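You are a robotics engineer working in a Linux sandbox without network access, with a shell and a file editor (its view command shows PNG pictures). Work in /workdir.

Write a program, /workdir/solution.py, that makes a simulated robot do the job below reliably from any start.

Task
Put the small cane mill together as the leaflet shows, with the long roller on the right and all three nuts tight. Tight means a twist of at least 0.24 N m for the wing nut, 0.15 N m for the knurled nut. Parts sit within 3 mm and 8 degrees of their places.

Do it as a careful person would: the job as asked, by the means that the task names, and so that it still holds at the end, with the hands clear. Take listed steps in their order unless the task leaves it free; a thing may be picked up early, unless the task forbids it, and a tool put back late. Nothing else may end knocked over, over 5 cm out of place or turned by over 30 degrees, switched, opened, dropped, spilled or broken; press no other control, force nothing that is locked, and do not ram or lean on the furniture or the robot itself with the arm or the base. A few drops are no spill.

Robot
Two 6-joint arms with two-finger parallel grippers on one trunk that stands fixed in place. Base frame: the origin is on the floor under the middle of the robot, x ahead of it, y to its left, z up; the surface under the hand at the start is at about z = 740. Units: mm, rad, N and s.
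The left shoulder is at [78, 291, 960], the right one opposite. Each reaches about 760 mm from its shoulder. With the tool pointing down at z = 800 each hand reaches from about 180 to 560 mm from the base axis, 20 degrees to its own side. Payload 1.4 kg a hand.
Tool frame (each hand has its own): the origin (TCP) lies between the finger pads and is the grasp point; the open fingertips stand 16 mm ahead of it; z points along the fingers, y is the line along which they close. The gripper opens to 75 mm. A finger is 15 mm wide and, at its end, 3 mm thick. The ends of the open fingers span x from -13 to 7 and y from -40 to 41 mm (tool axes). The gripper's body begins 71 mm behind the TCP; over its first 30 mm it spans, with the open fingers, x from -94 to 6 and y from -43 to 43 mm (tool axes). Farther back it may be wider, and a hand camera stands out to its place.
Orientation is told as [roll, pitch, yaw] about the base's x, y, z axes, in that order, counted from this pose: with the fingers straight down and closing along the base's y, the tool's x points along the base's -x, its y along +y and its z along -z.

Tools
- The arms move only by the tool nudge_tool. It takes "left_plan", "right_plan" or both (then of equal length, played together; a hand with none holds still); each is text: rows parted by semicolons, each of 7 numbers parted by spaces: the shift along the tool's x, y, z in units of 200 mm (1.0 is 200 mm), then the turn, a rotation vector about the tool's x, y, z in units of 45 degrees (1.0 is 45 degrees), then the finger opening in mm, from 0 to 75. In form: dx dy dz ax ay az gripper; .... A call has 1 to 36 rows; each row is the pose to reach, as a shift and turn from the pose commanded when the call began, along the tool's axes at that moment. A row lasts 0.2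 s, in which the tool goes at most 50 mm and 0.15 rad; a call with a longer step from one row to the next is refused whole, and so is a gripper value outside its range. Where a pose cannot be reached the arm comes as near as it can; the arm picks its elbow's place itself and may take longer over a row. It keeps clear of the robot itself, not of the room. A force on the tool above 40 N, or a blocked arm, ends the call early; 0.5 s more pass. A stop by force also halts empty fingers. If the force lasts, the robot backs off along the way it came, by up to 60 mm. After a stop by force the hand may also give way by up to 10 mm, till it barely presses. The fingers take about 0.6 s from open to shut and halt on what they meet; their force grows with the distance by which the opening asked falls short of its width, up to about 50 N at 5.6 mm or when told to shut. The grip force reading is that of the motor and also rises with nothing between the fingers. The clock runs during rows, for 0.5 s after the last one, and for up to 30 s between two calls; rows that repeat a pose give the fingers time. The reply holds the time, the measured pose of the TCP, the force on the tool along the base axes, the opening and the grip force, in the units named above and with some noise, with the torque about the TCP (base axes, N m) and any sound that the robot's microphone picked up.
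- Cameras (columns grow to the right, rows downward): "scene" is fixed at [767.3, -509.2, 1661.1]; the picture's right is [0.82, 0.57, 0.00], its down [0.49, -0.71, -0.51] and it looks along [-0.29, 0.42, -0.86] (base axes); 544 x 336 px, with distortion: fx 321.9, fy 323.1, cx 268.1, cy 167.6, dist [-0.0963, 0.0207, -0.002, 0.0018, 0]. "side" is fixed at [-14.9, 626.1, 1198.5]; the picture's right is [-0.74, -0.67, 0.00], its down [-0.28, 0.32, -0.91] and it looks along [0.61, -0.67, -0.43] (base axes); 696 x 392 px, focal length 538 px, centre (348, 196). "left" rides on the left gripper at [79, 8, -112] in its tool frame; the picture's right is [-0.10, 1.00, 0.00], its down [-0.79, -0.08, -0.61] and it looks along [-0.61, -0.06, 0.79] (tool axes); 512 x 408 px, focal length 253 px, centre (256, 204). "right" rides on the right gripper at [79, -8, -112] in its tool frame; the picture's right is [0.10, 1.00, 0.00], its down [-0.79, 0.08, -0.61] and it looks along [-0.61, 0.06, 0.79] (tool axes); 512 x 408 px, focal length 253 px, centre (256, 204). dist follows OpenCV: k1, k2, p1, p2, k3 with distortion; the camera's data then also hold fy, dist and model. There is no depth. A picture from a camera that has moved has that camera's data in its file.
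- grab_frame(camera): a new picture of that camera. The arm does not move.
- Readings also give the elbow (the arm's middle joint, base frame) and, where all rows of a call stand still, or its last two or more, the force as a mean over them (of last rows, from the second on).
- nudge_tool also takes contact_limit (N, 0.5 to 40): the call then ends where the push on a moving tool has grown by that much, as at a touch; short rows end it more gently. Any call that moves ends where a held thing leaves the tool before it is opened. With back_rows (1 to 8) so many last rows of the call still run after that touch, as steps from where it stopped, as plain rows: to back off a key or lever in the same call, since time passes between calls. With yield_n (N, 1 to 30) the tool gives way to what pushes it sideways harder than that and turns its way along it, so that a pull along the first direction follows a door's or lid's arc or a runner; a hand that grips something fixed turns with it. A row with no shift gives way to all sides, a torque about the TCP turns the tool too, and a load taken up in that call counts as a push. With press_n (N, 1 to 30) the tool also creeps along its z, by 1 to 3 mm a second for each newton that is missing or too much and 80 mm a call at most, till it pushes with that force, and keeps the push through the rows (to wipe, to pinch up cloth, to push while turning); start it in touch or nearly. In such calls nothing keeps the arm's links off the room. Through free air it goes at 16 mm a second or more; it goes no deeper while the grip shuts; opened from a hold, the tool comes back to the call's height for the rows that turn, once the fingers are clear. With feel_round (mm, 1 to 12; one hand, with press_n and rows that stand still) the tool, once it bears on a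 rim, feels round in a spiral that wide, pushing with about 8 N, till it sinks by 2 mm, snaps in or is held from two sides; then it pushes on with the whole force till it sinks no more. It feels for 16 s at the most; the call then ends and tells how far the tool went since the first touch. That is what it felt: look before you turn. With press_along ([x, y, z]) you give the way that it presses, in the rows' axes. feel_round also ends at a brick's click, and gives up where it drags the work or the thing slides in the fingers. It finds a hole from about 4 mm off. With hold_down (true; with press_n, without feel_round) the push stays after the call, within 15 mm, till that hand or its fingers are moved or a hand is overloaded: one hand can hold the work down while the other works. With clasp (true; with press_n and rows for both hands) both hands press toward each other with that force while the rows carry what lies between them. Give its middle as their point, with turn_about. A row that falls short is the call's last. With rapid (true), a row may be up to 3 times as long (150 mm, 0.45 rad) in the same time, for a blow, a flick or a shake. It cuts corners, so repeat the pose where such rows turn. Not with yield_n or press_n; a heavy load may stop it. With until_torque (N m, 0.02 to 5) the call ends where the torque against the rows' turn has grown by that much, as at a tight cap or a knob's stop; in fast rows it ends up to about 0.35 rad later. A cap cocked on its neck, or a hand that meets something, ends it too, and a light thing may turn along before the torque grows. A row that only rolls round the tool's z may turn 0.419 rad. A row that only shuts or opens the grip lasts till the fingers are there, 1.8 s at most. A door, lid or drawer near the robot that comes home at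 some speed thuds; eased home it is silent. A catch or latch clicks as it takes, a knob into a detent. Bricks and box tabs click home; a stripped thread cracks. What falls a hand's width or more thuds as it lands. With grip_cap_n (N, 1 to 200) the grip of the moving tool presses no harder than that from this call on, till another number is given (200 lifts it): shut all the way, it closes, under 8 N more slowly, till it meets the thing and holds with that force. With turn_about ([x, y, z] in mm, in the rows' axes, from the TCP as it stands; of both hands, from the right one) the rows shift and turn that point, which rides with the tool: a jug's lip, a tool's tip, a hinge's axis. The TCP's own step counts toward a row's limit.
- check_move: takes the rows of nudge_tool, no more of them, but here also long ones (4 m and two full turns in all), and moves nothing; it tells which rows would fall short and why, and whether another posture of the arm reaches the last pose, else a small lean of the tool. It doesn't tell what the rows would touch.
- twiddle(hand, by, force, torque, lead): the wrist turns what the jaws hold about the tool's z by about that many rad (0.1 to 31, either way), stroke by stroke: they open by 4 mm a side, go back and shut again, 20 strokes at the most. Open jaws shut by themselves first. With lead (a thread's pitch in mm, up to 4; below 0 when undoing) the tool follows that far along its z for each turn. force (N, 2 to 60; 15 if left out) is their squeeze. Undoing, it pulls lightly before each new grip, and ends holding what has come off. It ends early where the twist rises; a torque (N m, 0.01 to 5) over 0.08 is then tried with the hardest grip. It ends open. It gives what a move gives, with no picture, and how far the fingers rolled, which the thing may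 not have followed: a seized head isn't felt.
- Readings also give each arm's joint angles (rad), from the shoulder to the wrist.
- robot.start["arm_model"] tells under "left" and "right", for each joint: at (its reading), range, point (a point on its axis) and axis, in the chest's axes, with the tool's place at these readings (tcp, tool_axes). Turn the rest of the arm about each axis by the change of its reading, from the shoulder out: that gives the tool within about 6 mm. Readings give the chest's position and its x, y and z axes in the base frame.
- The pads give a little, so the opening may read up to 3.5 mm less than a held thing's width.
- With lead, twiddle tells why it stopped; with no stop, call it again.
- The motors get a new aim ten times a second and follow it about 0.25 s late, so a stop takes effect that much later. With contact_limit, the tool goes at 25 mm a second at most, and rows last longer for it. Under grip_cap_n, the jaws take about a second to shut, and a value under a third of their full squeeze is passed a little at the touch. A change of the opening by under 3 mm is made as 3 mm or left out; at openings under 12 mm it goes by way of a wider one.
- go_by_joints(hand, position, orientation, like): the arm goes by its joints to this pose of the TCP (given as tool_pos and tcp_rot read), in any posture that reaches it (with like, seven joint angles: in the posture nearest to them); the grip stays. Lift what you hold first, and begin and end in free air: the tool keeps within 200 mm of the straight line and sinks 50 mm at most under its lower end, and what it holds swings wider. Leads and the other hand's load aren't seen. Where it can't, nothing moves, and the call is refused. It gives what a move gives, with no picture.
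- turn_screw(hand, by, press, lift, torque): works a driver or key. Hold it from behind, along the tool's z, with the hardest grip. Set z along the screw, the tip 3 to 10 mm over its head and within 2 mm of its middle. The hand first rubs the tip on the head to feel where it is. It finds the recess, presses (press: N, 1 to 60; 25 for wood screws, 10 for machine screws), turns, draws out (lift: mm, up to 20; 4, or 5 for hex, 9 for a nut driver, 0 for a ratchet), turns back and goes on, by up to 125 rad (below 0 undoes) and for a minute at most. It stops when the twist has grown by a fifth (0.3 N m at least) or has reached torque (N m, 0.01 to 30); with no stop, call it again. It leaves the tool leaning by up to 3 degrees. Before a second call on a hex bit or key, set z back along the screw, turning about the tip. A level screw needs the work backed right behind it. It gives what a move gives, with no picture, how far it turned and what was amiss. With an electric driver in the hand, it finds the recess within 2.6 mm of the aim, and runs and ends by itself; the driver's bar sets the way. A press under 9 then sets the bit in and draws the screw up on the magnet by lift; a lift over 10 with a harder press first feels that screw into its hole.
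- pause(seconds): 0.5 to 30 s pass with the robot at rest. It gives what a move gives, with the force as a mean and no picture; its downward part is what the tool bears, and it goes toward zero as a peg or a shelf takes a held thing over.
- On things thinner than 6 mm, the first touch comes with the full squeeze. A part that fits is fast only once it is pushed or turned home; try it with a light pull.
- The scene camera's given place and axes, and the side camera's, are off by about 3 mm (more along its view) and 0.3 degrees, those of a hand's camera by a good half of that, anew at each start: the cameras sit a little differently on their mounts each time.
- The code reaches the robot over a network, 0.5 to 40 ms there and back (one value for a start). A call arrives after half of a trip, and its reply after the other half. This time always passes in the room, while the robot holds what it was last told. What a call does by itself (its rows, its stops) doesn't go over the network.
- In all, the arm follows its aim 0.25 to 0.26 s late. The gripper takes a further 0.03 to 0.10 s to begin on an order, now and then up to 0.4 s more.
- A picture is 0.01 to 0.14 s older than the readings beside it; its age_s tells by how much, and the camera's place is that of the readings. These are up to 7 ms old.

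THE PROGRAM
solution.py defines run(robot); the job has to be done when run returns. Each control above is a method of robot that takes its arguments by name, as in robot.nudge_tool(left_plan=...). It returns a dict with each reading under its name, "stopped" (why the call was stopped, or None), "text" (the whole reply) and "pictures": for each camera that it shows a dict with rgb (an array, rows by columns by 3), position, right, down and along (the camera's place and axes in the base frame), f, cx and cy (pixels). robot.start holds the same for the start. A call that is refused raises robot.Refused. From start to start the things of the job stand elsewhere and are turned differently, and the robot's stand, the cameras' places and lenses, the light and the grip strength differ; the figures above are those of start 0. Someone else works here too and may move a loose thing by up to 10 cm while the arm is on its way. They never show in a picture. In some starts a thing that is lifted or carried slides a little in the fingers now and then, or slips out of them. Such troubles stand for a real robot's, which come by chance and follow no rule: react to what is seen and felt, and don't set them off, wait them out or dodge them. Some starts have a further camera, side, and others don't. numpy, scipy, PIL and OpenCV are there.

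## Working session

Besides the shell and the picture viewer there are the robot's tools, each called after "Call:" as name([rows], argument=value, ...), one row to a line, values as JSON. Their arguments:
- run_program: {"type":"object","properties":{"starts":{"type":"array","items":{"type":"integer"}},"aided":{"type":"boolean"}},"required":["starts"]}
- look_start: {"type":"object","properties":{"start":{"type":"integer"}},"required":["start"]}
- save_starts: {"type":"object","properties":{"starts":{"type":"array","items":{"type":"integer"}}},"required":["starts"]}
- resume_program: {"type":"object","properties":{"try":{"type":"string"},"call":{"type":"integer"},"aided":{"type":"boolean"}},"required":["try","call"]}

Start 0 reads:
clock: 0.0
left_tool_pos: [289.3, 167.5, 1020.2]
left_tcp_rot: [-0.009, -0.005, -0.009]
left_force: [-0.2, -0.2, 0.5]
left_moment: [0.0, -0.01, -0.03]
left_opening: 74.9
left_finger_force: 0.0
left_joint angles: [0.45, 0.122, 0.0, 1.534, 1.475, 1.564, 0.442]
left_elbow: [107.0, 277.0, 1222.1]
right_tool_pos: [275.3, -445.3, 1015.7]
right_tcp_rot: [-0.014, 0.018, -0.016]
right_force: [-0.2, 0.0, -1.1]
right_moment: [-0.02, 0.0, -0.02]
right_opening: 74.9
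right_finger_force: 0.1
right_joint angles: [-0.501, 0.113, 0.0, 1.567, 1.471, 1.592, -0.485]
right_elbow: [104.1, -324.0, 1222.0]
chest position: [-0.1, 0.1, 960.2]
chest axes: [[1.0, -0.0002, 0.0], [0.0002, 1.0, 0.0], [0.0, 0.0, 1.0]]
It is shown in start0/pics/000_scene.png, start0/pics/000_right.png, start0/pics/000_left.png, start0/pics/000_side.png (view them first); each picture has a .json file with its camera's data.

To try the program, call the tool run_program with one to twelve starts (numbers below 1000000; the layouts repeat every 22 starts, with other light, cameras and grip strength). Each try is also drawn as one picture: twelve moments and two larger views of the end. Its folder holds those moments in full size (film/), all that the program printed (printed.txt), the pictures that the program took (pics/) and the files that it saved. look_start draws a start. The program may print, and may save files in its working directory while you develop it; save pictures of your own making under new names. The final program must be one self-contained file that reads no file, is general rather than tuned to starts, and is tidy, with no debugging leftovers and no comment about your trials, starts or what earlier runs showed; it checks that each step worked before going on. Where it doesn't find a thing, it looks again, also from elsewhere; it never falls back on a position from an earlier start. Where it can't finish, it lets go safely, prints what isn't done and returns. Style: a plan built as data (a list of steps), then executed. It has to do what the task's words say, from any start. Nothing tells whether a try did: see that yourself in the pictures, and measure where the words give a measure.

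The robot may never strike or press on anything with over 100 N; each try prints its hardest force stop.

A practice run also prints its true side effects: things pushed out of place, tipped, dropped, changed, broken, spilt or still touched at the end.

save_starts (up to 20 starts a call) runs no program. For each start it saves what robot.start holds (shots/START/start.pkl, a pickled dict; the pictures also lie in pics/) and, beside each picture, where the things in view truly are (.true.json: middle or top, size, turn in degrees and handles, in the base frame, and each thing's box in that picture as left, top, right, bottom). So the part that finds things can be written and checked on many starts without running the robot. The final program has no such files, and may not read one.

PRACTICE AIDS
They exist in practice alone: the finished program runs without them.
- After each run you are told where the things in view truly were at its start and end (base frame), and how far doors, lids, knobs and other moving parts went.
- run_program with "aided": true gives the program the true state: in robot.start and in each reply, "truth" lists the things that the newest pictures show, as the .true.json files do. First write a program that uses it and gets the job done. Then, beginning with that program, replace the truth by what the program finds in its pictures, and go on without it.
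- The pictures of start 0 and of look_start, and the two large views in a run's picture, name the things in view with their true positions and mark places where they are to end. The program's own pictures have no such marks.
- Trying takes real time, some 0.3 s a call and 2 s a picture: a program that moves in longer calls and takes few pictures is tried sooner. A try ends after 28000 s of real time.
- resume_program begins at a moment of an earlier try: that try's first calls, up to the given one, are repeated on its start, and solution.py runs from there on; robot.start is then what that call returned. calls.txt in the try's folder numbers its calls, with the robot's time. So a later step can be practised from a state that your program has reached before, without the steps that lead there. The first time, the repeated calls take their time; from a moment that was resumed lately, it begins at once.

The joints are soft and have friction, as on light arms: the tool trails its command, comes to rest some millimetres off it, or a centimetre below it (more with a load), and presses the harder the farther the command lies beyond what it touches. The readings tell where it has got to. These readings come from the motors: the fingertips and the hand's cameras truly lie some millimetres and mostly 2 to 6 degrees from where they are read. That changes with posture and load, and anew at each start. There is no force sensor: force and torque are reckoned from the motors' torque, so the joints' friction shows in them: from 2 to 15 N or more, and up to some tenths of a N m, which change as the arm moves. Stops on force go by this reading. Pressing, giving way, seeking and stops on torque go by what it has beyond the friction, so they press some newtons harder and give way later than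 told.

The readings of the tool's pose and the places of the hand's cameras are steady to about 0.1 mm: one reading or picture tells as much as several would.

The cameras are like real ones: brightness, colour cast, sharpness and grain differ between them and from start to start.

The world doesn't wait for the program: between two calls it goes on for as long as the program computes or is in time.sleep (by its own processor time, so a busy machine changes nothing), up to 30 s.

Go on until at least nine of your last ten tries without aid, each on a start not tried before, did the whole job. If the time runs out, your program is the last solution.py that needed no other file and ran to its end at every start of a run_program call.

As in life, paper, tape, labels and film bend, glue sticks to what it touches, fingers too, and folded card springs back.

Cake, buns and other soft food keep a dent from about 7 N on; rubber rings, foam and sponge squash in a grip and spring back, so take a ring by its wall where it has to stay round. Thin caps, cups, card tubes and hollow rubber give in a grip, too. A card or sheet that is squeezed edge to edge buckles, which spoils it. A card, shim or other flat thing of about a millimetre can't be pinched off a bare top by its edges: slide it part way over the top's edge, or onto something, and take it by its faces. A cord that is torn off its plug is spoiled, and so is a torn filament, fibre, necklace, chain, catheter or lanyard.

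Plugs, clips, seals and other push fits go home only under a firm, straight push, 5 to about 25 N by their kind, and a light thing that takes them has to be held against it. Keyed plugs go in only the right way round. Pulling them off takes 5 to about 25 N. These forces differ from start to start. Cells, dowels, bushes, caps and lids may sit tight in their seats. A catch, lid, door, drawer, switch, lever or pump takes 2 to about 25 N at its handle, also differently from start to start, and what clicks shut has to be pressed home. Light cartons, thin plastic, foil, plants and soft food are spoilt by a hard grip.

```bash
cd /workdir; ls -laR . | head -50; for f in start0/pics/*.json; do echo $f; cat $f; echo; done; nproc; free -g; python3 -V; pip list 2>/dev/null
```

```text
.:
total 16
drwxr-xr-x  4 agent agent 4096 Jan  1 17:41 .
drwxr-xr-x 22 root  root  4096 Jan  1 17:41 ..
drwxr-xr-x  2 agent agent 4096 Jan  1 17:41 pics
drwxr-xr-x  3 agent agent 4096 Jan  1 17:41 start0

./pics:
total 8
drwxr-xr-x 2 agent agent 4096 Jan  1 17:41 .
drwxr-xr-x 4 agent agent 4096 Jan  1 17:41 ..

./start0:
total 12
drwxr-xr-x 3 agent agent 4096 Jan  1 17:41 .
drwxr-xr-x 4 agent agent 4096 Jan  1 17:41 ..
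drwxr-xr-x 2 agent agent 4096 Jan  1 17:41 pics

./start0/pics:
total 1296
drwxr-xr-x 2 agent agent   4096 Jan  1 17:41 .
drwxr-xr-x 3 agent agent   4096 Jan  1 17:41 ..
-rw-r--r-- 1 agent agent    198 Jan  1  1970 000_left.json
-rw-r--r-- 1 agent agent 324799 Jan  1  1970 000_left.png
-rw-r--r-- 1 agent agent    197 Jan  1  1970 000_right.json
-rw-r--r-- 1 agent agent 315478 Jan  1  1970 000_right.png
-rw-r--r-- 1 agent agent    274 Jan  1  1970 000_scene.json
-rw-r--r-- 1 agent agent 272752 Jan  1  1970 000_scene.png
-rw-r--r-- 1 agent agent    195 Jan  1  1970 000_side.json
-rw-r--r-- 1 agent agent 379123 Jan  1  1970 000_side.png
start0/pics/000_left.json
{"position": [209.7, 178.0, 1131.9], "right": [0.1039, 0.9945, -0.0112], "down": [0.7827, -0.0747, 0.6179], "along": [0.6137, -0.0729, -0.7862], "f": 253.1, "cx": 256.0, "cy": 204.0, "age_s": 0.019}
start0/pics/000_right.json
{"position": [198.4, -450.5, 1129.3], "right": [-0.0838, 0.9964, -0.0141], "down": [0.7985, 0.0756, 0.5972], "along": [0.5961, 0.0387, -0.802], "f": 253.1, "cx": 256.0, "cy": 204.0, "age_s": 0.036}
start0/pics/000_scene.json
{"position": [767.3, -509.2, 1661.1], "right": [0.8219, 0.5696, 0.0], "down": [0.4904, -0.7075, -0.5089], "along": [-0.2899, 0.4183, -0.8608], "f": 321.9, "cx": 268.1, "cy": 167.6, "fy": 323.1, "dist": [-0.0963, 0.0207, -0.002, 0.0018, 0], "model": "radial", "age_s": 0.073}
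start0/pics/000_side.json
{"position": [-14.9, 626.1, 1198.5], "right": [-0.7433, -0.669, 0.0], "down": [-0.2846, 0.3162, -0.905], "along": [0.6054, -0.6727, -0.4254], "f": 538.5, "cx": 348.0, "cy": 196.0, "age_s": 0.121}
2
               total        used        free      shared  buff/cache   available
Mem:               3           0           3           0           0           3
Swap:              0           0           0
Python 3.13.15
```

View /workdir/start0/pics/000_scene.png

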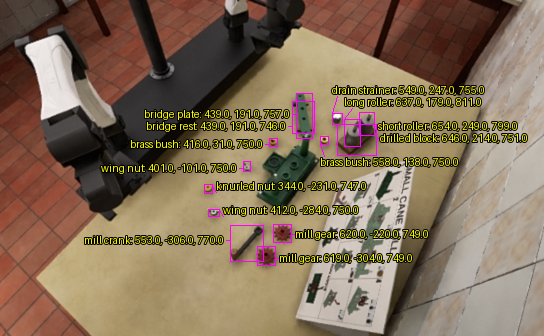

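View /workdir/start0/pics/000_right.png

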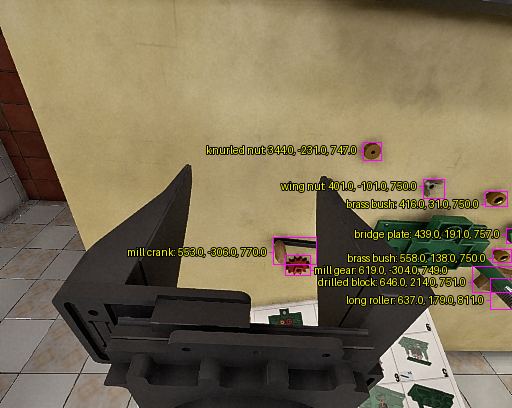

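View /workdir/start0/pics/000_left.png

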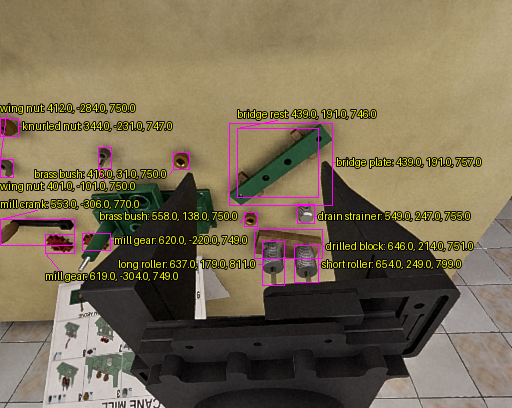

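View /workdir/start0/pics/000_side.png

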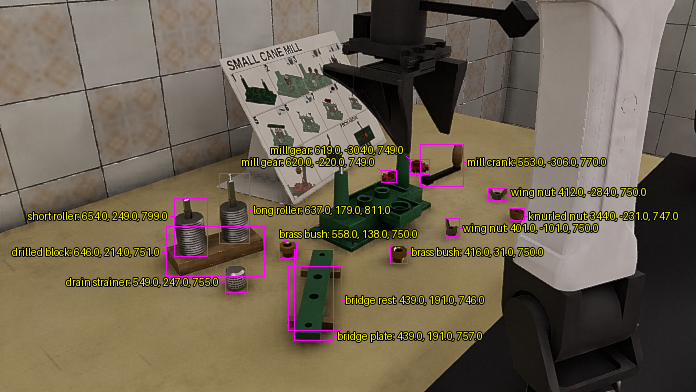

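Call:
save_starts(starts=[0,1,2,3,4,5,6,7,8,9,10,11,12,13,14,15,16,17,18,19])

```text
shots/0: start.pkl, pics/000_scene.true.json, pics/000_right.true.json, pics/000_left.true.json, pics/000_side.true.json
shots/1: start.pkl, pics/000_scene.true.json, pics/000_right.true.json, pics/000_left.true.json, pics/000_side.true.json
shots/2: start.pkl, pics/000_scene.true.json, pics/000_right.true.json, pics/000_left.true.json, pics/000_side.true.json
shots/3: start.pkl, pics/000_scene.true.json, pics/000_right.true.json, pics/000_left.true.json, pics/000_side.true.json
shots/4: start.pkl, pics/000_scene.true.json, pics/000_right.true.json, pics/000_left.true.json, pics/000_side.true.json
shots/5: start.pkl, pics/000_scene.true.json, pics/000_right.true.json, pics/000_left.true.json, pics/000_side.true.json
shots/6: start.pkl, pics/000_scene.true.json, pics/000_right.true.json, pics/000_left.true.json, pics/000_side.true.json
shots/7: start.pkl, pics/000_scene.true.json, pics/000_right.true.json, pics/000_left.true.json, pics/000_side.true.json
shots/8: start.pkl, pics/000_scene.true.json, pics/000_right.true.json, pics/000_left.true.json, pics/000_side.true.json
shots/9: start.pkl, pics/000_scene.true.json, pics/000_right.true.json, pics/000_left.true.json, pics/000_side.true.json
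shots/10: start.pkl, pics/000_scene.true.json, pics/000_right.true.json, pics/000_left.true.json, pics/000_side.true.json
shots/11: start.pkl, pics/000_scene.true.json, pics/000_right.true.json, pics/000_left.true.json, pics/000_side.true.json
shots/12: start.pkl, pics/000_scene.true.json, pics/000_right.true.json, pics/000_left.true.json, pics/000_side.true.json
shots/13: start.pkl, pics/000_scene.true.json, pics/000_right.true.json, pics/000_left.true.json, pics/000_side.true.json
shots/14: start.pkl, pics/000_scene.true.json, pics/000_right.true.json, pics/000_left.true.json, pics/000_side.true.json
shots/15: start.pkl, pics/000_scene.true.json, pics/000_right.true.json, pics/000_left.true.json, pics/000_side.true.json
shots/16: start.pkl, pics/000_scene.true.json, pics/000_right.true.json, pics/000_left.true.json, pics/000_side.true.json
shots/17: start.pkl, pics/000_scene.true.json, pics/000_right.true.json, pics/000_left.true.json, pics/000_side.true.json
shots/18: start.pkl, pics/000_scene.true.json, pics/000_right.true.json, pics/000_left.true.json, pics/000_side.true.json
shots/19: start.pkl, pics/000_scene.true.json, pics/000_right.true.json, pics/000_left.true.json, pics/000_side.true.json
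```

Call:
save_starts(starts=[20,21,22,23,24,25,26,27,28,29,30,31,32,33,34,35,36,37,38,39])

```text
shots/20: start.pkl, pics/000_scene.true.json, pics/000_right.true.json, pics/000_left.true.json, pics/000_side.true.json
shots/21: start.pkl, pics/000_scene.true.json, pics/000_right.true.json, pics/000_left.true.json, pics/000_side.true.json
shots/22: start.pkl, pics/000_scene.true.json, pics/000_right.true.json, pics/000_left.true.json, pics/000_side.true.json
shots/23: start.pkl, pics/000_scene.true.json, pics/000_right.true.json, pics/000_left.true.json, pics/000_side.true.json
shots/24: start.pkl, pics/000_scene.true.json, pics/000_right.true.json, pics/000_left.true.json, pics/000_side.true.json
shots/25: start.pkl, pics/000_scene.true.json, pics/000_right.true.json, pics/000_left.true.json, pics/000_side.true.json
shots/26: start.pkl, pics/000_scene.true.json, pics/000_right.true.json, pics/000_left.true.json, pics/000_side.true.json
shots/27: start.pkl, pics/000_scene.true.json, pics/000_right.true.json, pics/000_left.true.json, pics/000_side.true.json
shots/28: start.pkl, pics/000_scene.true.json, pics/000_right.true.json, pics/000_left.true.json, pics/000_side.true.json
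shots/29: start.pkl, pics/000_scene.true.json, pics/000_right.true.json, pics/000_left.true.json, pics/000_side.true.json
shots/30: start.pkl, pics/000_scene.true.json, pics/000_right.true.json, pics/000_left.true.json, pics/000_side.true.json
shots/31: start.pkl, pics/000_scene.true.json, pics/000_right.true.json, pics/000_left.true.json, pics/000_side.true.json
shots/32: start.pkl, pics/000_scene.true.json, pics/000_right.true.json, pics/000_left.true.json, pics/000_side.true.json
shots/33: start.pkl, pics/000_scene.true.json, pics/000_right.true.json, pics/000_left.true.json, pics/000_side.true.json
shots/34: start.pkl, pics/000_scene.true.json, pics/000_right.true.json, pics/000_left.true.json, pics/000_side.true.json
shots/35: start.pkl, pics/000_scene.true.json, pics/000_right.true.json, pics/000_left.true.json, pics/000_side.true.json
shots/36: start.pkl, pics/000_scene.true.json, pics/000_right.true.json, pics/000_left.true.json, pics/000_side.true.json
shots/37: start.pkl, pics/000_scene.true.json, pics/000_right.true.json, pics/000_left.true.json, pics/000_side.true.json
shots/38: start.pkl, pics/000_scene.true.json, pics/000_right.true.json, pics/000_left.true.json, pics/000_side.true.json
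shots/39: start.pkl, pics/000_scene.true.json, pics/000_right.true.json, pics/000_left.true.json, pics/000_side.true.json
```

```bash
cd /workdir; ls -R shots/0; cat shots/0/pics/000_scene.true.json; echo; python3 -c "
import pickle
d=pickle.load(open('shots/0/start.pkl','rb'))
for k,v in d.items():
    if k=='pictures':
        for c,p in v.items():
            print(c,{kk:(vv if kk!='rgb' else vv.shape) for kk,vv in p.items()})
    else: print(k,repr(v))
"
```

```text
shots/0:
pics
start.pkl

shots/0/pics:
000_left.json
000_left.png
000_left.true.json
000_right.json
000_right.png
000_right.true.json
000_scene.json
000_scene.png
000_scene.true.json
000_side.json
000_side.png
000_side.true.json
{"time_s": 0.0, "things": [{"name": "brass bush", "centre": [416.0, 31.0, 750.0], "size": [25.0, 25.0, 20.0], "yaw": -126.0, "tilt": 0, "foot_top_z": [740.0, 760.0], "box": [269, 138, 277, 146]}, {"name": "short roller", "centre": [654.0, 249.0, 799.0], "size": [44.0, 44.0, 102.0], "yaw": -104.0, "tilt": 0, "foot_top_z": [748.0, 850.0], "box": [359, 112, 374, 135]}, {"name": "mill gear", "centre": [620.0, -220.0, 749.0], "size": [54.0, 54.0, 19.0], "yaw": -90.0, "tilt": 0, "foot_top_z": [740.0, 759.0], "box": [273, 224, 291, 242]}, {"name": "brass bush", "centre": [558.0, 138.0, 750.0], "size": [25.0, 25.0, 20.0], "yaw": -115.0, "tilt": 0, "foot_top_z": [740.0, 760.0], "box": [320, 136, 328, 144]}, {"name": "long roller", "centre": [637.0, 179.0, 811.0], "size": [44.0, 44.0, 127.0], "yaw": -104.0, "tilt": 0, "foot_top_z": [748.0, 875.0], "box": [344, 119, 360, 146]}, {"name": "mill gear", "centre": [619.0, -304.0, 749.0], "size": [54.0, 54.0, 19.0], "yaw": -97.0, "tilt": 0, "foot_top_z": [740.0, 759.0], "box": [257, 246, 275, 265]}, {"name": "bridge plate", "centre": [439.0, 191.0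, 757.0], "size": [200.0, 32.0, 10.0], "yaw": -51.0, "tilt": 0, "foot_top_z": [752.0, 762.0], "box": [296, 93, 312, 138]}, {"name": "mill crank", "centre": [553.0, -306.0, 770.0], "size": [124.0, 23.0, 60.0], "yaw": -95.0, "tilt": 0, "foot_top_z": [740.0, 800.0], "box": [230, 225, 263, 261]}, {"name": "drain strainer", "centre": [549.0, 247.0, 755.0], "size": [29.0, 29.0, 30.0], "yaw": -99.0, "tilt": 0, "foot_top_z": [740.0, 770.0], "box": [332, 113, 342, 124]}, {"name": "wing nut", "centre": [401.0, -101.0, 750.0], "size": [36.0, 17.0, 21.0], "yaw": -23.0, "tilt": 0, "foot_top_z": [740.0, 761.0], "box": [243, 161, 250, 171]}, {"name": "wing nut", "centre": [412.0, -284.0, 750.0], "size": [36.0, 17.0, 21.0], "yaw": 30.0, "tilt": 0, "foot_top_z": [740.0, 761.0], "box": [208, 209, 219, 216]}, {"name": "knurled nut", "centre": [344.0, -231.0, 747.0], "size": [24.0, 24.0, 14.0], "yaw": -108.0, "tilt": 0, "foot_top_z": [740.0, 754.0], "box": [204, 184, 212, 193]}, {"name": "bridge rest", "centre": [439.0, 191.0, 746.0], "size": [132.0, 60.0, 12.0], "yaw": -51.0, "tilt": 0, "foot_top_z": [740.0, 752.0], "box": [292, 101, 314, 133]}, {"name": "drilled block", "centre": [646.0, 214.0, 751.0], "size": [140.0, 60.0, 22.0], "yaw": -104.0, "tilt": 0, "foot_top_z": [740.0, 762.0], "box": [337, 124, 376, 155]}]}
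stopped None
text 'clock: 0.0\nleft_tool_pos: [289.3, 167.5, 1020.2]\nleft_tcp_rot: [-0.009, -0.005, -0.009]\nleft_force: [-0.2, -0.2, 0.5]\nleft_moment: [0.0, -0.01, -0.03]\nleft_opening: 74.9\nleft_finger_force: 0.0\nleft_joint angles: [0.45, 0.122, 0.0, 1.534, 1.475, 1.564, 0.442]\nleft_elbow: [107.0, 277.0, 1222.1]\nright_tool_pos: [275.3, -445.3, 1015.7]\nright_tcp_rot: [-0.014, 0.018, -0.016]\nright_force: [-0.2, 0.0, -1.1]\nright_moment: [-0.02, 0.0, -0.02]\nright_opening: 74.9\nright_finger_force: 0.1\nright_joint angles: [-0.501, 0.113, 0.0, 1.567, 1.471, 1.592, -0.485]\nright_elbow: [104.1, -324.0, 1222.0]\nchest position: [-0.1, 0.1, 960.2]\nchest axes: [[1.0, -0.0002, 0.0], [0.0002, 1.0, 0.0], [0.0, 0.0, 1.0]]'
clock 0.0
left_tool_pos [289.3, 167.5, 1020.2]
left_tcp_rot [-0.009, -0.005, -0.009]
left_force [-0.2, -0.2, 0.5]
left_moment [0.0, -0.01, -0.03]
left_opening 74.9
left_finger_force 0.0
left_joint angles [0.45, 0.122, 0.0, 1.534, 1.475, 1.564, 0.442]
left_elbow [107.0, 277.0, 1222.1]
right_tool_pos [275.3, -445.3, 1015.7]
right_tcp_rot [-0.014, 0.018, -0.016]
right_force [-0.2, 0.0, -1.1]
right_moment [-0.02, 0.0, -0.02]
right_opening 74.9
right_finger_force 0.1
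right_joint angles [-0.501, 0.113, 0.0, 1.567, 1.471, 1.592, -0.485]
right_elbow [104.1, -324.0, 1222.0]
chest position [-0.1, 0.1, 960.2]
chest axes [[1.0, -0.0002, 0.0], [0.0002, 1.0, 0.0], [0.0, 0.0, 1.0]]
scene {'position': array([ 767.3, -509.2, 1661.1]), 'right': array([0.8219, 0.5696, 0.    ]), 'down': array([ 0.4904, -0.7075, -0.5089]), 'along': array([-0.2899,  0.4183, -0.8608]), 'f': 321.9, 'cx': 268.1, 'cy': 167.6, 'fy': 323.1, 'dist': array([-0.0963,  0.0207, -0.002 ,  0.0018,  0.    ]), 'model': 'radial', 'age_s': 0.073, 'rgb': (336, 544, 3)}
right {'position': array([ 198.4, -450.5, 1129.3]), 'right': array([-0.0838,  0.9964, -0.0141]), 'down': array([0.7985, 0.0756, 0.5972]), 'along': array([ 0.5961,  0.0387, -0.802 ]), 'f': 253.1, 'cx': 256.0, 'cy': 204.0, 'age_s': 0.036, 'rgb': (408, 512, 3)}
left {'position': array([ 209.7,  178. , 1131.9]), 'right': array([ 0.1039,  0.9945, -0.0112]), 'down': array([ 0.7827, -0.0747,  0.6179]), 'along': array([ 0.6137, -0.0729, -0.7862]), 'f': 253.1, 'cx': 256.0, 'cy': 204.0, 'age_s': 0.019, 'rgb': (408, 512, 3)}
side {'position': array([ -14.9,  626.1, 1198.5]), 'right': array([-0.7433, -0.669 ,  0.    ]), 'down': array([-0.2846,  0.3162, -0.905 ]), 'along': array([ 0.6054, -0.6727, -0.4254]), 'f': 538.5, 'cx': 348.0, 'cy': 196.0, 'age_s': 0.121, 'rgb': (392, 696, 3)}
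arm_model {'left': {'at': [0.44942, 0.12305, 0.0, 1.53467, 1.47498, 1.56451, 0.44122], 'range': [[-2.58309, 3.01942], [-1.53589, 2.05949], [0.0, 0.0], [0.03491, 3.05433], [-1.53589, 1.53589], [0.03491, 3.10669], [-2.05949, 2.05949]], 'point': [[60.0, 300.0, -40.9], [78.0, 291.3, 0.0], [78.0, 291.3, 0.0], [107.2, 277.2, 262.0], [331.7, 168.9, 300.5], [367.9, 151.5, 226.9], [332.5, 168.3, 191.2]], 'axis': [[0.0, 0.0, -1.0], [0.4345, 0.9007, 0.0], [0.0, 0.0, 0.0], [0.4345, 0.9007, 0.0], [0.4345, 0.9007, 0.0], [0.9006, -0.4345, 0.0089], [-0.0053, 0.0096, 0.9999]], 'slides': [False, False, False, False, False, False, False], 'tcp': [289.2, 167.4, 60.0], 'tool_axes': [[-1.0, 0.0082, -0.0054], [0.0082, 0.9999, -0.0095], [0.0053, -0.0096, -0.9999]]}, 'right': {'at': [-0.50108, 0.11292, 0.0, 1.56783, 1.47061, 1.59104, -0.48538], 'range': [[-2.58309, 3.01942], [-1.53589, 2.05949], [0.0, 0.0], [0.03491, 3.05433], [-1.53589, 1.53589], [0.03491, 3.10669], [-2.05949, 2.05949]], 'point': [[60.0, -300.0, -40.9], [77.6, -309.6, 0.0], [77.6, -309.6, 0.0], [103.7, -323.9, 262.3], [323.0, -444.0, 295.1], [357.0, -462.7, 220.7], [321.7, -444.2, 185.8]], 'axis': [[0.0, 0.0, 1.0], [0.4803, 0.8771, 0.0], [0.0, 0.0, 0.0], [0.4803, 0.8771, 0.0], [0.4803, 0.8771, 0.0], [-0.877, 0.4803, 0.0098], [-0.0183, -0.0131, -0.9997]], 'slides': [False, False, False, False, False, False, False], 'tcp': [275.3, -445.2, 55.6], 'tool_axes': [[-0.9997, 0.0157, 0.0181], [0.0154, 0.9998, -0.0134], [-0.0183, -0.0131, -0.9997]]}}
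```

```bash
cd /workdir; mkdir -p v; cat > show.py <<'E'
import sys,cv2,numpy as np
def mont(files,out,cols=2,scale=1.0,crop=None,labels=None):
    ims=[]
    for i,f in enumerate(files):
        im=cv2.imread(f) if isinstance(f,str) else f
        if crop: im=im[crop[1]:crop[3],crop[0]:crop[2]]
        if scale!=1: im=cv2.resize(im,None,fx=scale,fy=scale,interpolation=cv2.INTER_CUBIC if scale>1 else cv2.INTER_AREA)
        im=im.copy()
        if labels: cv2.putText(im,str(labels[i]),(3,14),0,0.5,(0,255,255),1,cv2.LINE_AA)
        ims.append(im)
    h=max(i.shape[0] for i in ims);w=max(i.shape[1] for i in ims)
    rows=(len(ims)+cols-1)//cols
    M=np.zeros((rows*h,cols*w,3),np.uint8)
    for k,i in enumerate(ims):
        M[k//cols*h:k//cols*h+i.shape[0],k%cols*w:k%cols*w+i.shape[1]]=i
    cv2.imwrite(out,M)
E
python3 -c "
from show import *
mont(['shots/0/pics/000_side.png'],'v/a.png',1,3,(150,20,560,360))
mont(['shots/0/pics/000_scene.png'],'v/b.png',1,4,(180,70,430,336))
mont(['shots/%d/pics/000_scene.png'%i for i in range(12)],'v/c.png',3,1,labels=range(12))
"
python3 -c "
import json
for s in range(22):
    d={}
    for c in ['scene','left','right','side']:
        for t in json.load(open(f'shots/{s}/pics/000_{c}.true.json'))['things']:
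            d[(t['name'],tuple(t['centre']))]=t
    print('---',s)
    print('; '.join(f\"{k[0]} {[int(x) for x in k[1]]} y{int(t['yaw'])}\"+ (f\" sz{t['size']}\" if s<0 else '') for k,t in sorted(d.items())))
"
```

```text
--- 0
brass bush [416, 31, 750] y-126; brass bush [558, 138, 750] y-115; bridge plate [439, 191, 757] y-51; bridge rest [439, 191, 746] y-51; drain strainer [549, 247, 755] y-99; drilled block [646, 214, 751] y-104; knurled nut [344, -231, 747] y-108; long roller [637, 179, 811] y-104; mill crank [553, -306, 770] y-95; mill gear [619, -304, 749] y-97; mill gear [620, -220, 749] y-90; short roller [654, 249, 799] y-104; wing nut [401, -101, 750] y-23; wing nut [412, -284, 750] y30
--- 1
brass bush [515, 104, 750] y-84; brass bush [522, 198, 750] y-92; bridge plate [408, 129, 757] y-124; bridge rest [408, 129, 746] y-124; drain strainer [535, 256, 755] y-68; drilled block [621, 151, 751] y-82; knurled nut [371, -319, 747] y-88; long roller [626, 115, 811] y-82; mill crank [538, -299, 770] y-100; mill gear [625, -230, 749] y-62; mill gear [626, -347, 749] y-69; short roller [616, 187, 799] y-82; wing nut [342, -199, 750] y8; wing nut [407, -122, 750] y4
--- 2
brass bush [446, 17, 750] y-67; brass bush [547, 159, 750] y-82; bridge plate [471, 197, 757] y-97; bridge rest [471, 197, 746] y-97; drain strainer [560, 289, 755] y-106; drilled block [644, 157, 751] y-87; knurled nut [567, -366, 747] y-97; long roller [646, 121, 811] y-87; mill crank [533, -265, 770] y-85; mill gear [615, -278, 749] y-91; mill gear [627, -189, 749] y-100; short roller [642, 193, 799] y-87; wing nut [394, -233, 750] y7; wing nut [445, -175, 750] y-55
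--- 3
brass bush [461, 175, 750] y-69; brass bush [538, 106, 750] y-71; bridge plate [365, 88, 757] y-80; drain strainer [434, 251, 755] y-107; knurled nut [442, -341, 747] y-77; long roller [643, 106, 811] y-78; mill crank [526, -249, 770] y-86; mill gear [605, -232, 749] y-114; mill gear [618, -325, 749] y-107; short roller [629, 177, 799] y-78; wing nut [422, -111, 750] y-32; wing nut [423, -227, 750] y16
--- 4
brass bush [427, -4, 750] y-93; brass bush [520, 128, 750] y-102; bridge plate [401, 178, 757] y-115; bridge rest [401, 178, 746] y-115; drain strainer [544, 234, 755] y-95; knurled nut [434, -380, 747] y-122; long roller [664, 97, 811] y-60; mill crank [530, -259, 770] y-91; mill gear [624, -318, 749] y-90; mill gear [707, -191, 749] y-82; short roller [628, 160, 799] y-60; wing nut [413, -324, 750] y16; wing nut [472, -211, 750] y-9
--- 5
brass bush [507, 160, 750] y-77; brass bush [553, 117, 750] y-103; bridge plate [425, 149, 757] y-107; bridge rest [425, 149, 746] y-107; drain strainer [528, 283, 755] y-72; drilled block [634, 138, 751] y-77; knurled nut [386, -313, 747] y-102; long roller [642, 103, 811] y-77; mill crank [632, -243, 770] y-75; mill gear [552, -383, 749] y-97; mill gear [643, -114, 749] y-77; short roller [625, 173, 799] y-77; wing nut [386, -231, 750] y-25; wing nut [460, -226, 750] y-16
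--- 6
brass bush [442, -98, 750] y-115; brass bush [456, -15, 750] y-76; bridge plate [480, 123, 757] y-95; bridge rest [480, 123, 746] y-95; drain strainer [561, 141, 755] y-100; knurled nut [412, -384, 747] y-58; long roller [630, 70, 811] y-94; mill crank [542, -381, 770] y-80; mill gear [623, -323, 749] y-75; mill gear [660, -454, 749] y-91; short roller [635, 142, 799] y-94; wing nut [393, -267, 750] y-41; wing nut [481, -361, 750] y21
--- 7
brass bush [479, 209, 750] y-91; brass bush [544, 131, 750] y-57; bridge plate [370, 81, 757] y-106; bridge rest [370, 81, 746] y-106; drain strainer [484, 157, 755] y-107; drilled block [638, 169, 751] y-75; knurled nut [572, -264, 747] y-68; long roller [647, 135, 811] y-75; mill crank [412, -293, 770] y-92; mill gear [639, -360, 749] y-75; mill gear [641, -182, 749] y-60; short roller [629, 204, 799] y-75; wing nut [344, -105, 750] y-52; wing nut [416, -184, 750] y-2
--- 8
brass bush [424, -7, 750] y-123; brass bush [522, 146, 750] y-82; bridge plate [432, 165, 757] y-112; bridge rest [432, 165, 746] y-112; drain strainer [529, 251, 755] y-121; drilled block [647, 120, 751] y-56; knurled nut [412, -352, 747] y-106; long roller [667, 90, 811] y-56; mill crank [572, -299, 770] y-95; mill gear [640, -309, 749] y-112; mill gear [679, -143, 749] y-56; short roller [627, 150, 799] y-56; wing nut [395, -119, 750] y-8; wing nut [512, -343, 750] y0
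--- 9
brass bush [501, 167, 750] y-113; brass bush [549, 197, 750] y-105; bridge plate [370, 147, 757] y-73; bridge rest [370, 147, 746] y-73; drain strainer [449, 283, 755] y-96; drilled block [639, 99, 751] y-68; knurled nut [410, -250, 747] y-89; long roller [653, 65, 811] y-68; mill crank [558, -250, 770] y-108; mill gear [641, -236, 749] y-83; mill gear [654, -356, 749] y-84; short roller [626, 132, 799] y-68; wing nut [433, -151, 750] y-46; wing nut [475, -275, 750] y9
--- 10
brass bush [463, 134, 750] y-80; brass bush [523, 170, 750] y-95; bridge plate [382, 93, 757] y-85; bridge rest [382, 93, 746] y-85; drain strainer [466, 204, 755] y-64; knurled nut [445, -367, 747] y-106; long roller [646, 87, 811] y-112; mill crank [527, -312, 770] y-84; mill gear [611, -348, 749] y-59; mill gear [642, -208, 749] y-59; short roller [673, 154, 799] y-112; wing nut [427, -261, 750] y-19; wing nut [427, -128, 750] y12
--- 11
brass bush [513, 203, 750] y-87; brass bush [521, 132, 750] y-102; bridge plate [439, 195, 757] y-80; bridge rest [439, 195, 746] y-80; drain strainer [518, 283, 755] y-83; knurled nut [377, -297, 747] y-89; long roller [652, 86, 811] y-64; mill crank [525, -280, 770] y-92; mill gear [617, -282, 749] y-88; mill gear [643, -142, 749] y-77; short roller [621, 151, 799] y-64; wing nut [377, -159, 750] y-40; wing nut [452, -311, 750] y1
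--- 12
brass bush [539, 195, 750] y-123; brass bush [549, 111, 750] y-97; bridge plate [451, 89, 757] y-109; bridge rest [451, 89, 746] y-109; drain strainer [567, 281, 755] y-79; drilled block [655, 173, 751] y-83; knurled nut [364, -273, 747] y-113; long roller [660, 137, 811] y-83; mill crank [577, -299, 770] y-117; mill gear [652, -118, 749] y-119; mill gear [672, -240, 749] y-90; short roller [650, 208, 799] y-83; wing nut [413, -109, 750] y13; wing nut [431, -271, 750] y22
--- 13
brass bush [446, 38, 750] y-80; brass bush [524, 130, 750] y-59; bridge plate [409, 192, 757] y-92; bridge rest [409, 192, 746] y-92; drain strainer [478, 234, 755] y-95; drilled block [643, 149, 751] y-89; knurled nut [421, -385, 747] y-71; long roller [644, 113, 811] y-89; mill crank [409, -159, 770] y-72; mill gear [611, -370, 749] y-59; mill gear [690, -216, 749] y-97; short roller [642, 185, 799] y-89; wing nut [342, -248, 750] y46; wing nut [531, -267, 750] y-1
--- 14
brass bush [482, 122, 750] y-105; brass bush [516, 188, 750] y-69; bridge plate [389, 147, 757] y-61; bridge rest [389, 147, 746] y-61; cane mill leaflet [801, -160, 873] y-87; drain strainer [535, 263, 755] y-110; drilled block [627, 179, 751] y-81; knurled nut [483, -371, 747] y-60; long roller [632, 144, 811] y-81; mill crank [544, -273, 770] y-82; mill gear [618, -230, 749] y-93; mill gear [636, -341, 749] y-91; short roller [621, 215, 799] y-81; wing nut [348, -260, 750] y1; wing nut [367, -139, 750] y3
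--- 15
brass bush [443, 29, 750] y-61; brass bush [547, 103, 750] y-90; bridge plate [435, 233, 757] y-68; bridge rest [435, 233, 746] y-68; drain strainer [541, 216, 755] y-65; knurled nut [521, -394, 747] y-119; long roller [647, 170, 811] y-67; mill crank [568, -311, 770] y-93; mill gear [641, -318, 749] y-97; mill gear [641, -240, 749] y-83; short roller [619, 236, 799] y-67; wing nut [475, -341, 750] y30; wing nut [501, -234, 750] y3
--- 16
brass bush [426, 26, 750] y-110; brass bush [519, 135, 750] y-102; bridge plate [449, 194, 757] y-98; bridge rest [449, 194, 746] y-98; drain strainer [542, 291, 755] y-70; knurled nut [404, -254, 747] y-113; long roller [639, 97, 811] y-112; mill crank [551, -284, 770] y-105; mill gear [649, -229, 749] y-93; mill gear [653, -337, 749] y-66; short roller [666, 164, 799] y-112; wing nut [362, -131, 750] y3; wing nut [398, -177, 750] y34
--- 17
brass bush [491, 191, 750] y-70; brass bush [505, 117, 750] y-121; bridge plate [361, 92, 757] y-52; bridge rest [361, 92, 746] y-52; drain strainer [548, 266, 755] y-80; drilled block [651, 203, 751] y-108; knurled nut [346, -305, 747] y-128; long roller [640, 169, 811] y-108; mill crank [545, -270, 770] y-111; mill gear [635, -279, 749] y-118; mill gear [668, -141, 749] y-92; short roller [662, 238, 799] y-108; wing nut [416, -249, 750] y42; wing nut [418, -162, 750] y-55
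--- 18
brass bush [455, 203, 750] y-99; brass bush [540, 104, 750] y-67; bridge plate [349, 103, 757] y-72; bridge rest [349, 103, 746] y-72; drain strainer [477, 138, 755] y-54; drilled block [631, 163, 751] y-78; knurled nut [422, -259, 747] y-86; long roller [639, 128, 811] y-78; mill crank [554, -306, 770] y-106; mill gear [668, -198, 749] y-66; mill gear [673, -300, 749] y-108; short roller [623, 198, 799] y-78; wing nut [359, -271, 750] y-9; wing nut [385, -171, 750] y-29
--- 19
brass bush [529, 191, 750] y-62; brass bush [544, 102, 750] y-105; bridge plate [416, 158, 757] y-65; bridge rest [416, 158, 746] y-65; drain strainer [524, 261, 755] y-56; drilled block [644, 101, 751] y-89; knurled nut [390, -303, 747] y-97; long roller [645, 65, 811] y-89; mill crank [550, -311, 770] y-104; mill gear [623, -281, 749] y-93; mill gear [685, -111, 749] y-108; short roller [643, 137, 799] y-89; wing nut [417, -134, 750] y-1; wing nut [441, -183, 750] y20
--- 20
brass bush [433, 2, 750] y-111; brass bush [534, 183, 750] y-101; bridge plate [432, 222, 757] y-75; bridge rest [432, 222, 746] y-75; drain strainer [558, 267, 755] y-79; knurled nut [580, -306, 747] y-121; long roller [657, 144, 811] y-70; mill crank [530, -252, 770] y-84; mill gear [636, -198, 749] y-82; mill gear [667, -105, 749] y-56; short roller [633, 212, 799] y-70; wing nut [362, -199, 750] y9; wing nut [403, -110, 750] y-42
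--- 21
brass bush [488, 96, 750] y-78; brass bush [534, 102, 750] y-102; bridge plate [442, 240, 757] y-60; bridge rest [442, 240, 746] y-60; drain strainer [566, 169, 755] y-118; drilled block [647, 135, 751] y-88; knurled nut [402, -351, 747] y-124; long roller [648, 99, 811] y-88; mill crank [549, -253, 770] y-74; mill gear [635, -300, 749] y-73; mill gear [660, -213, 749] y-94; short roller [646, 171, 799] y-88; wing nut [377, -303, 750] y-19; wing nut [417, -153, 750] y-7
```

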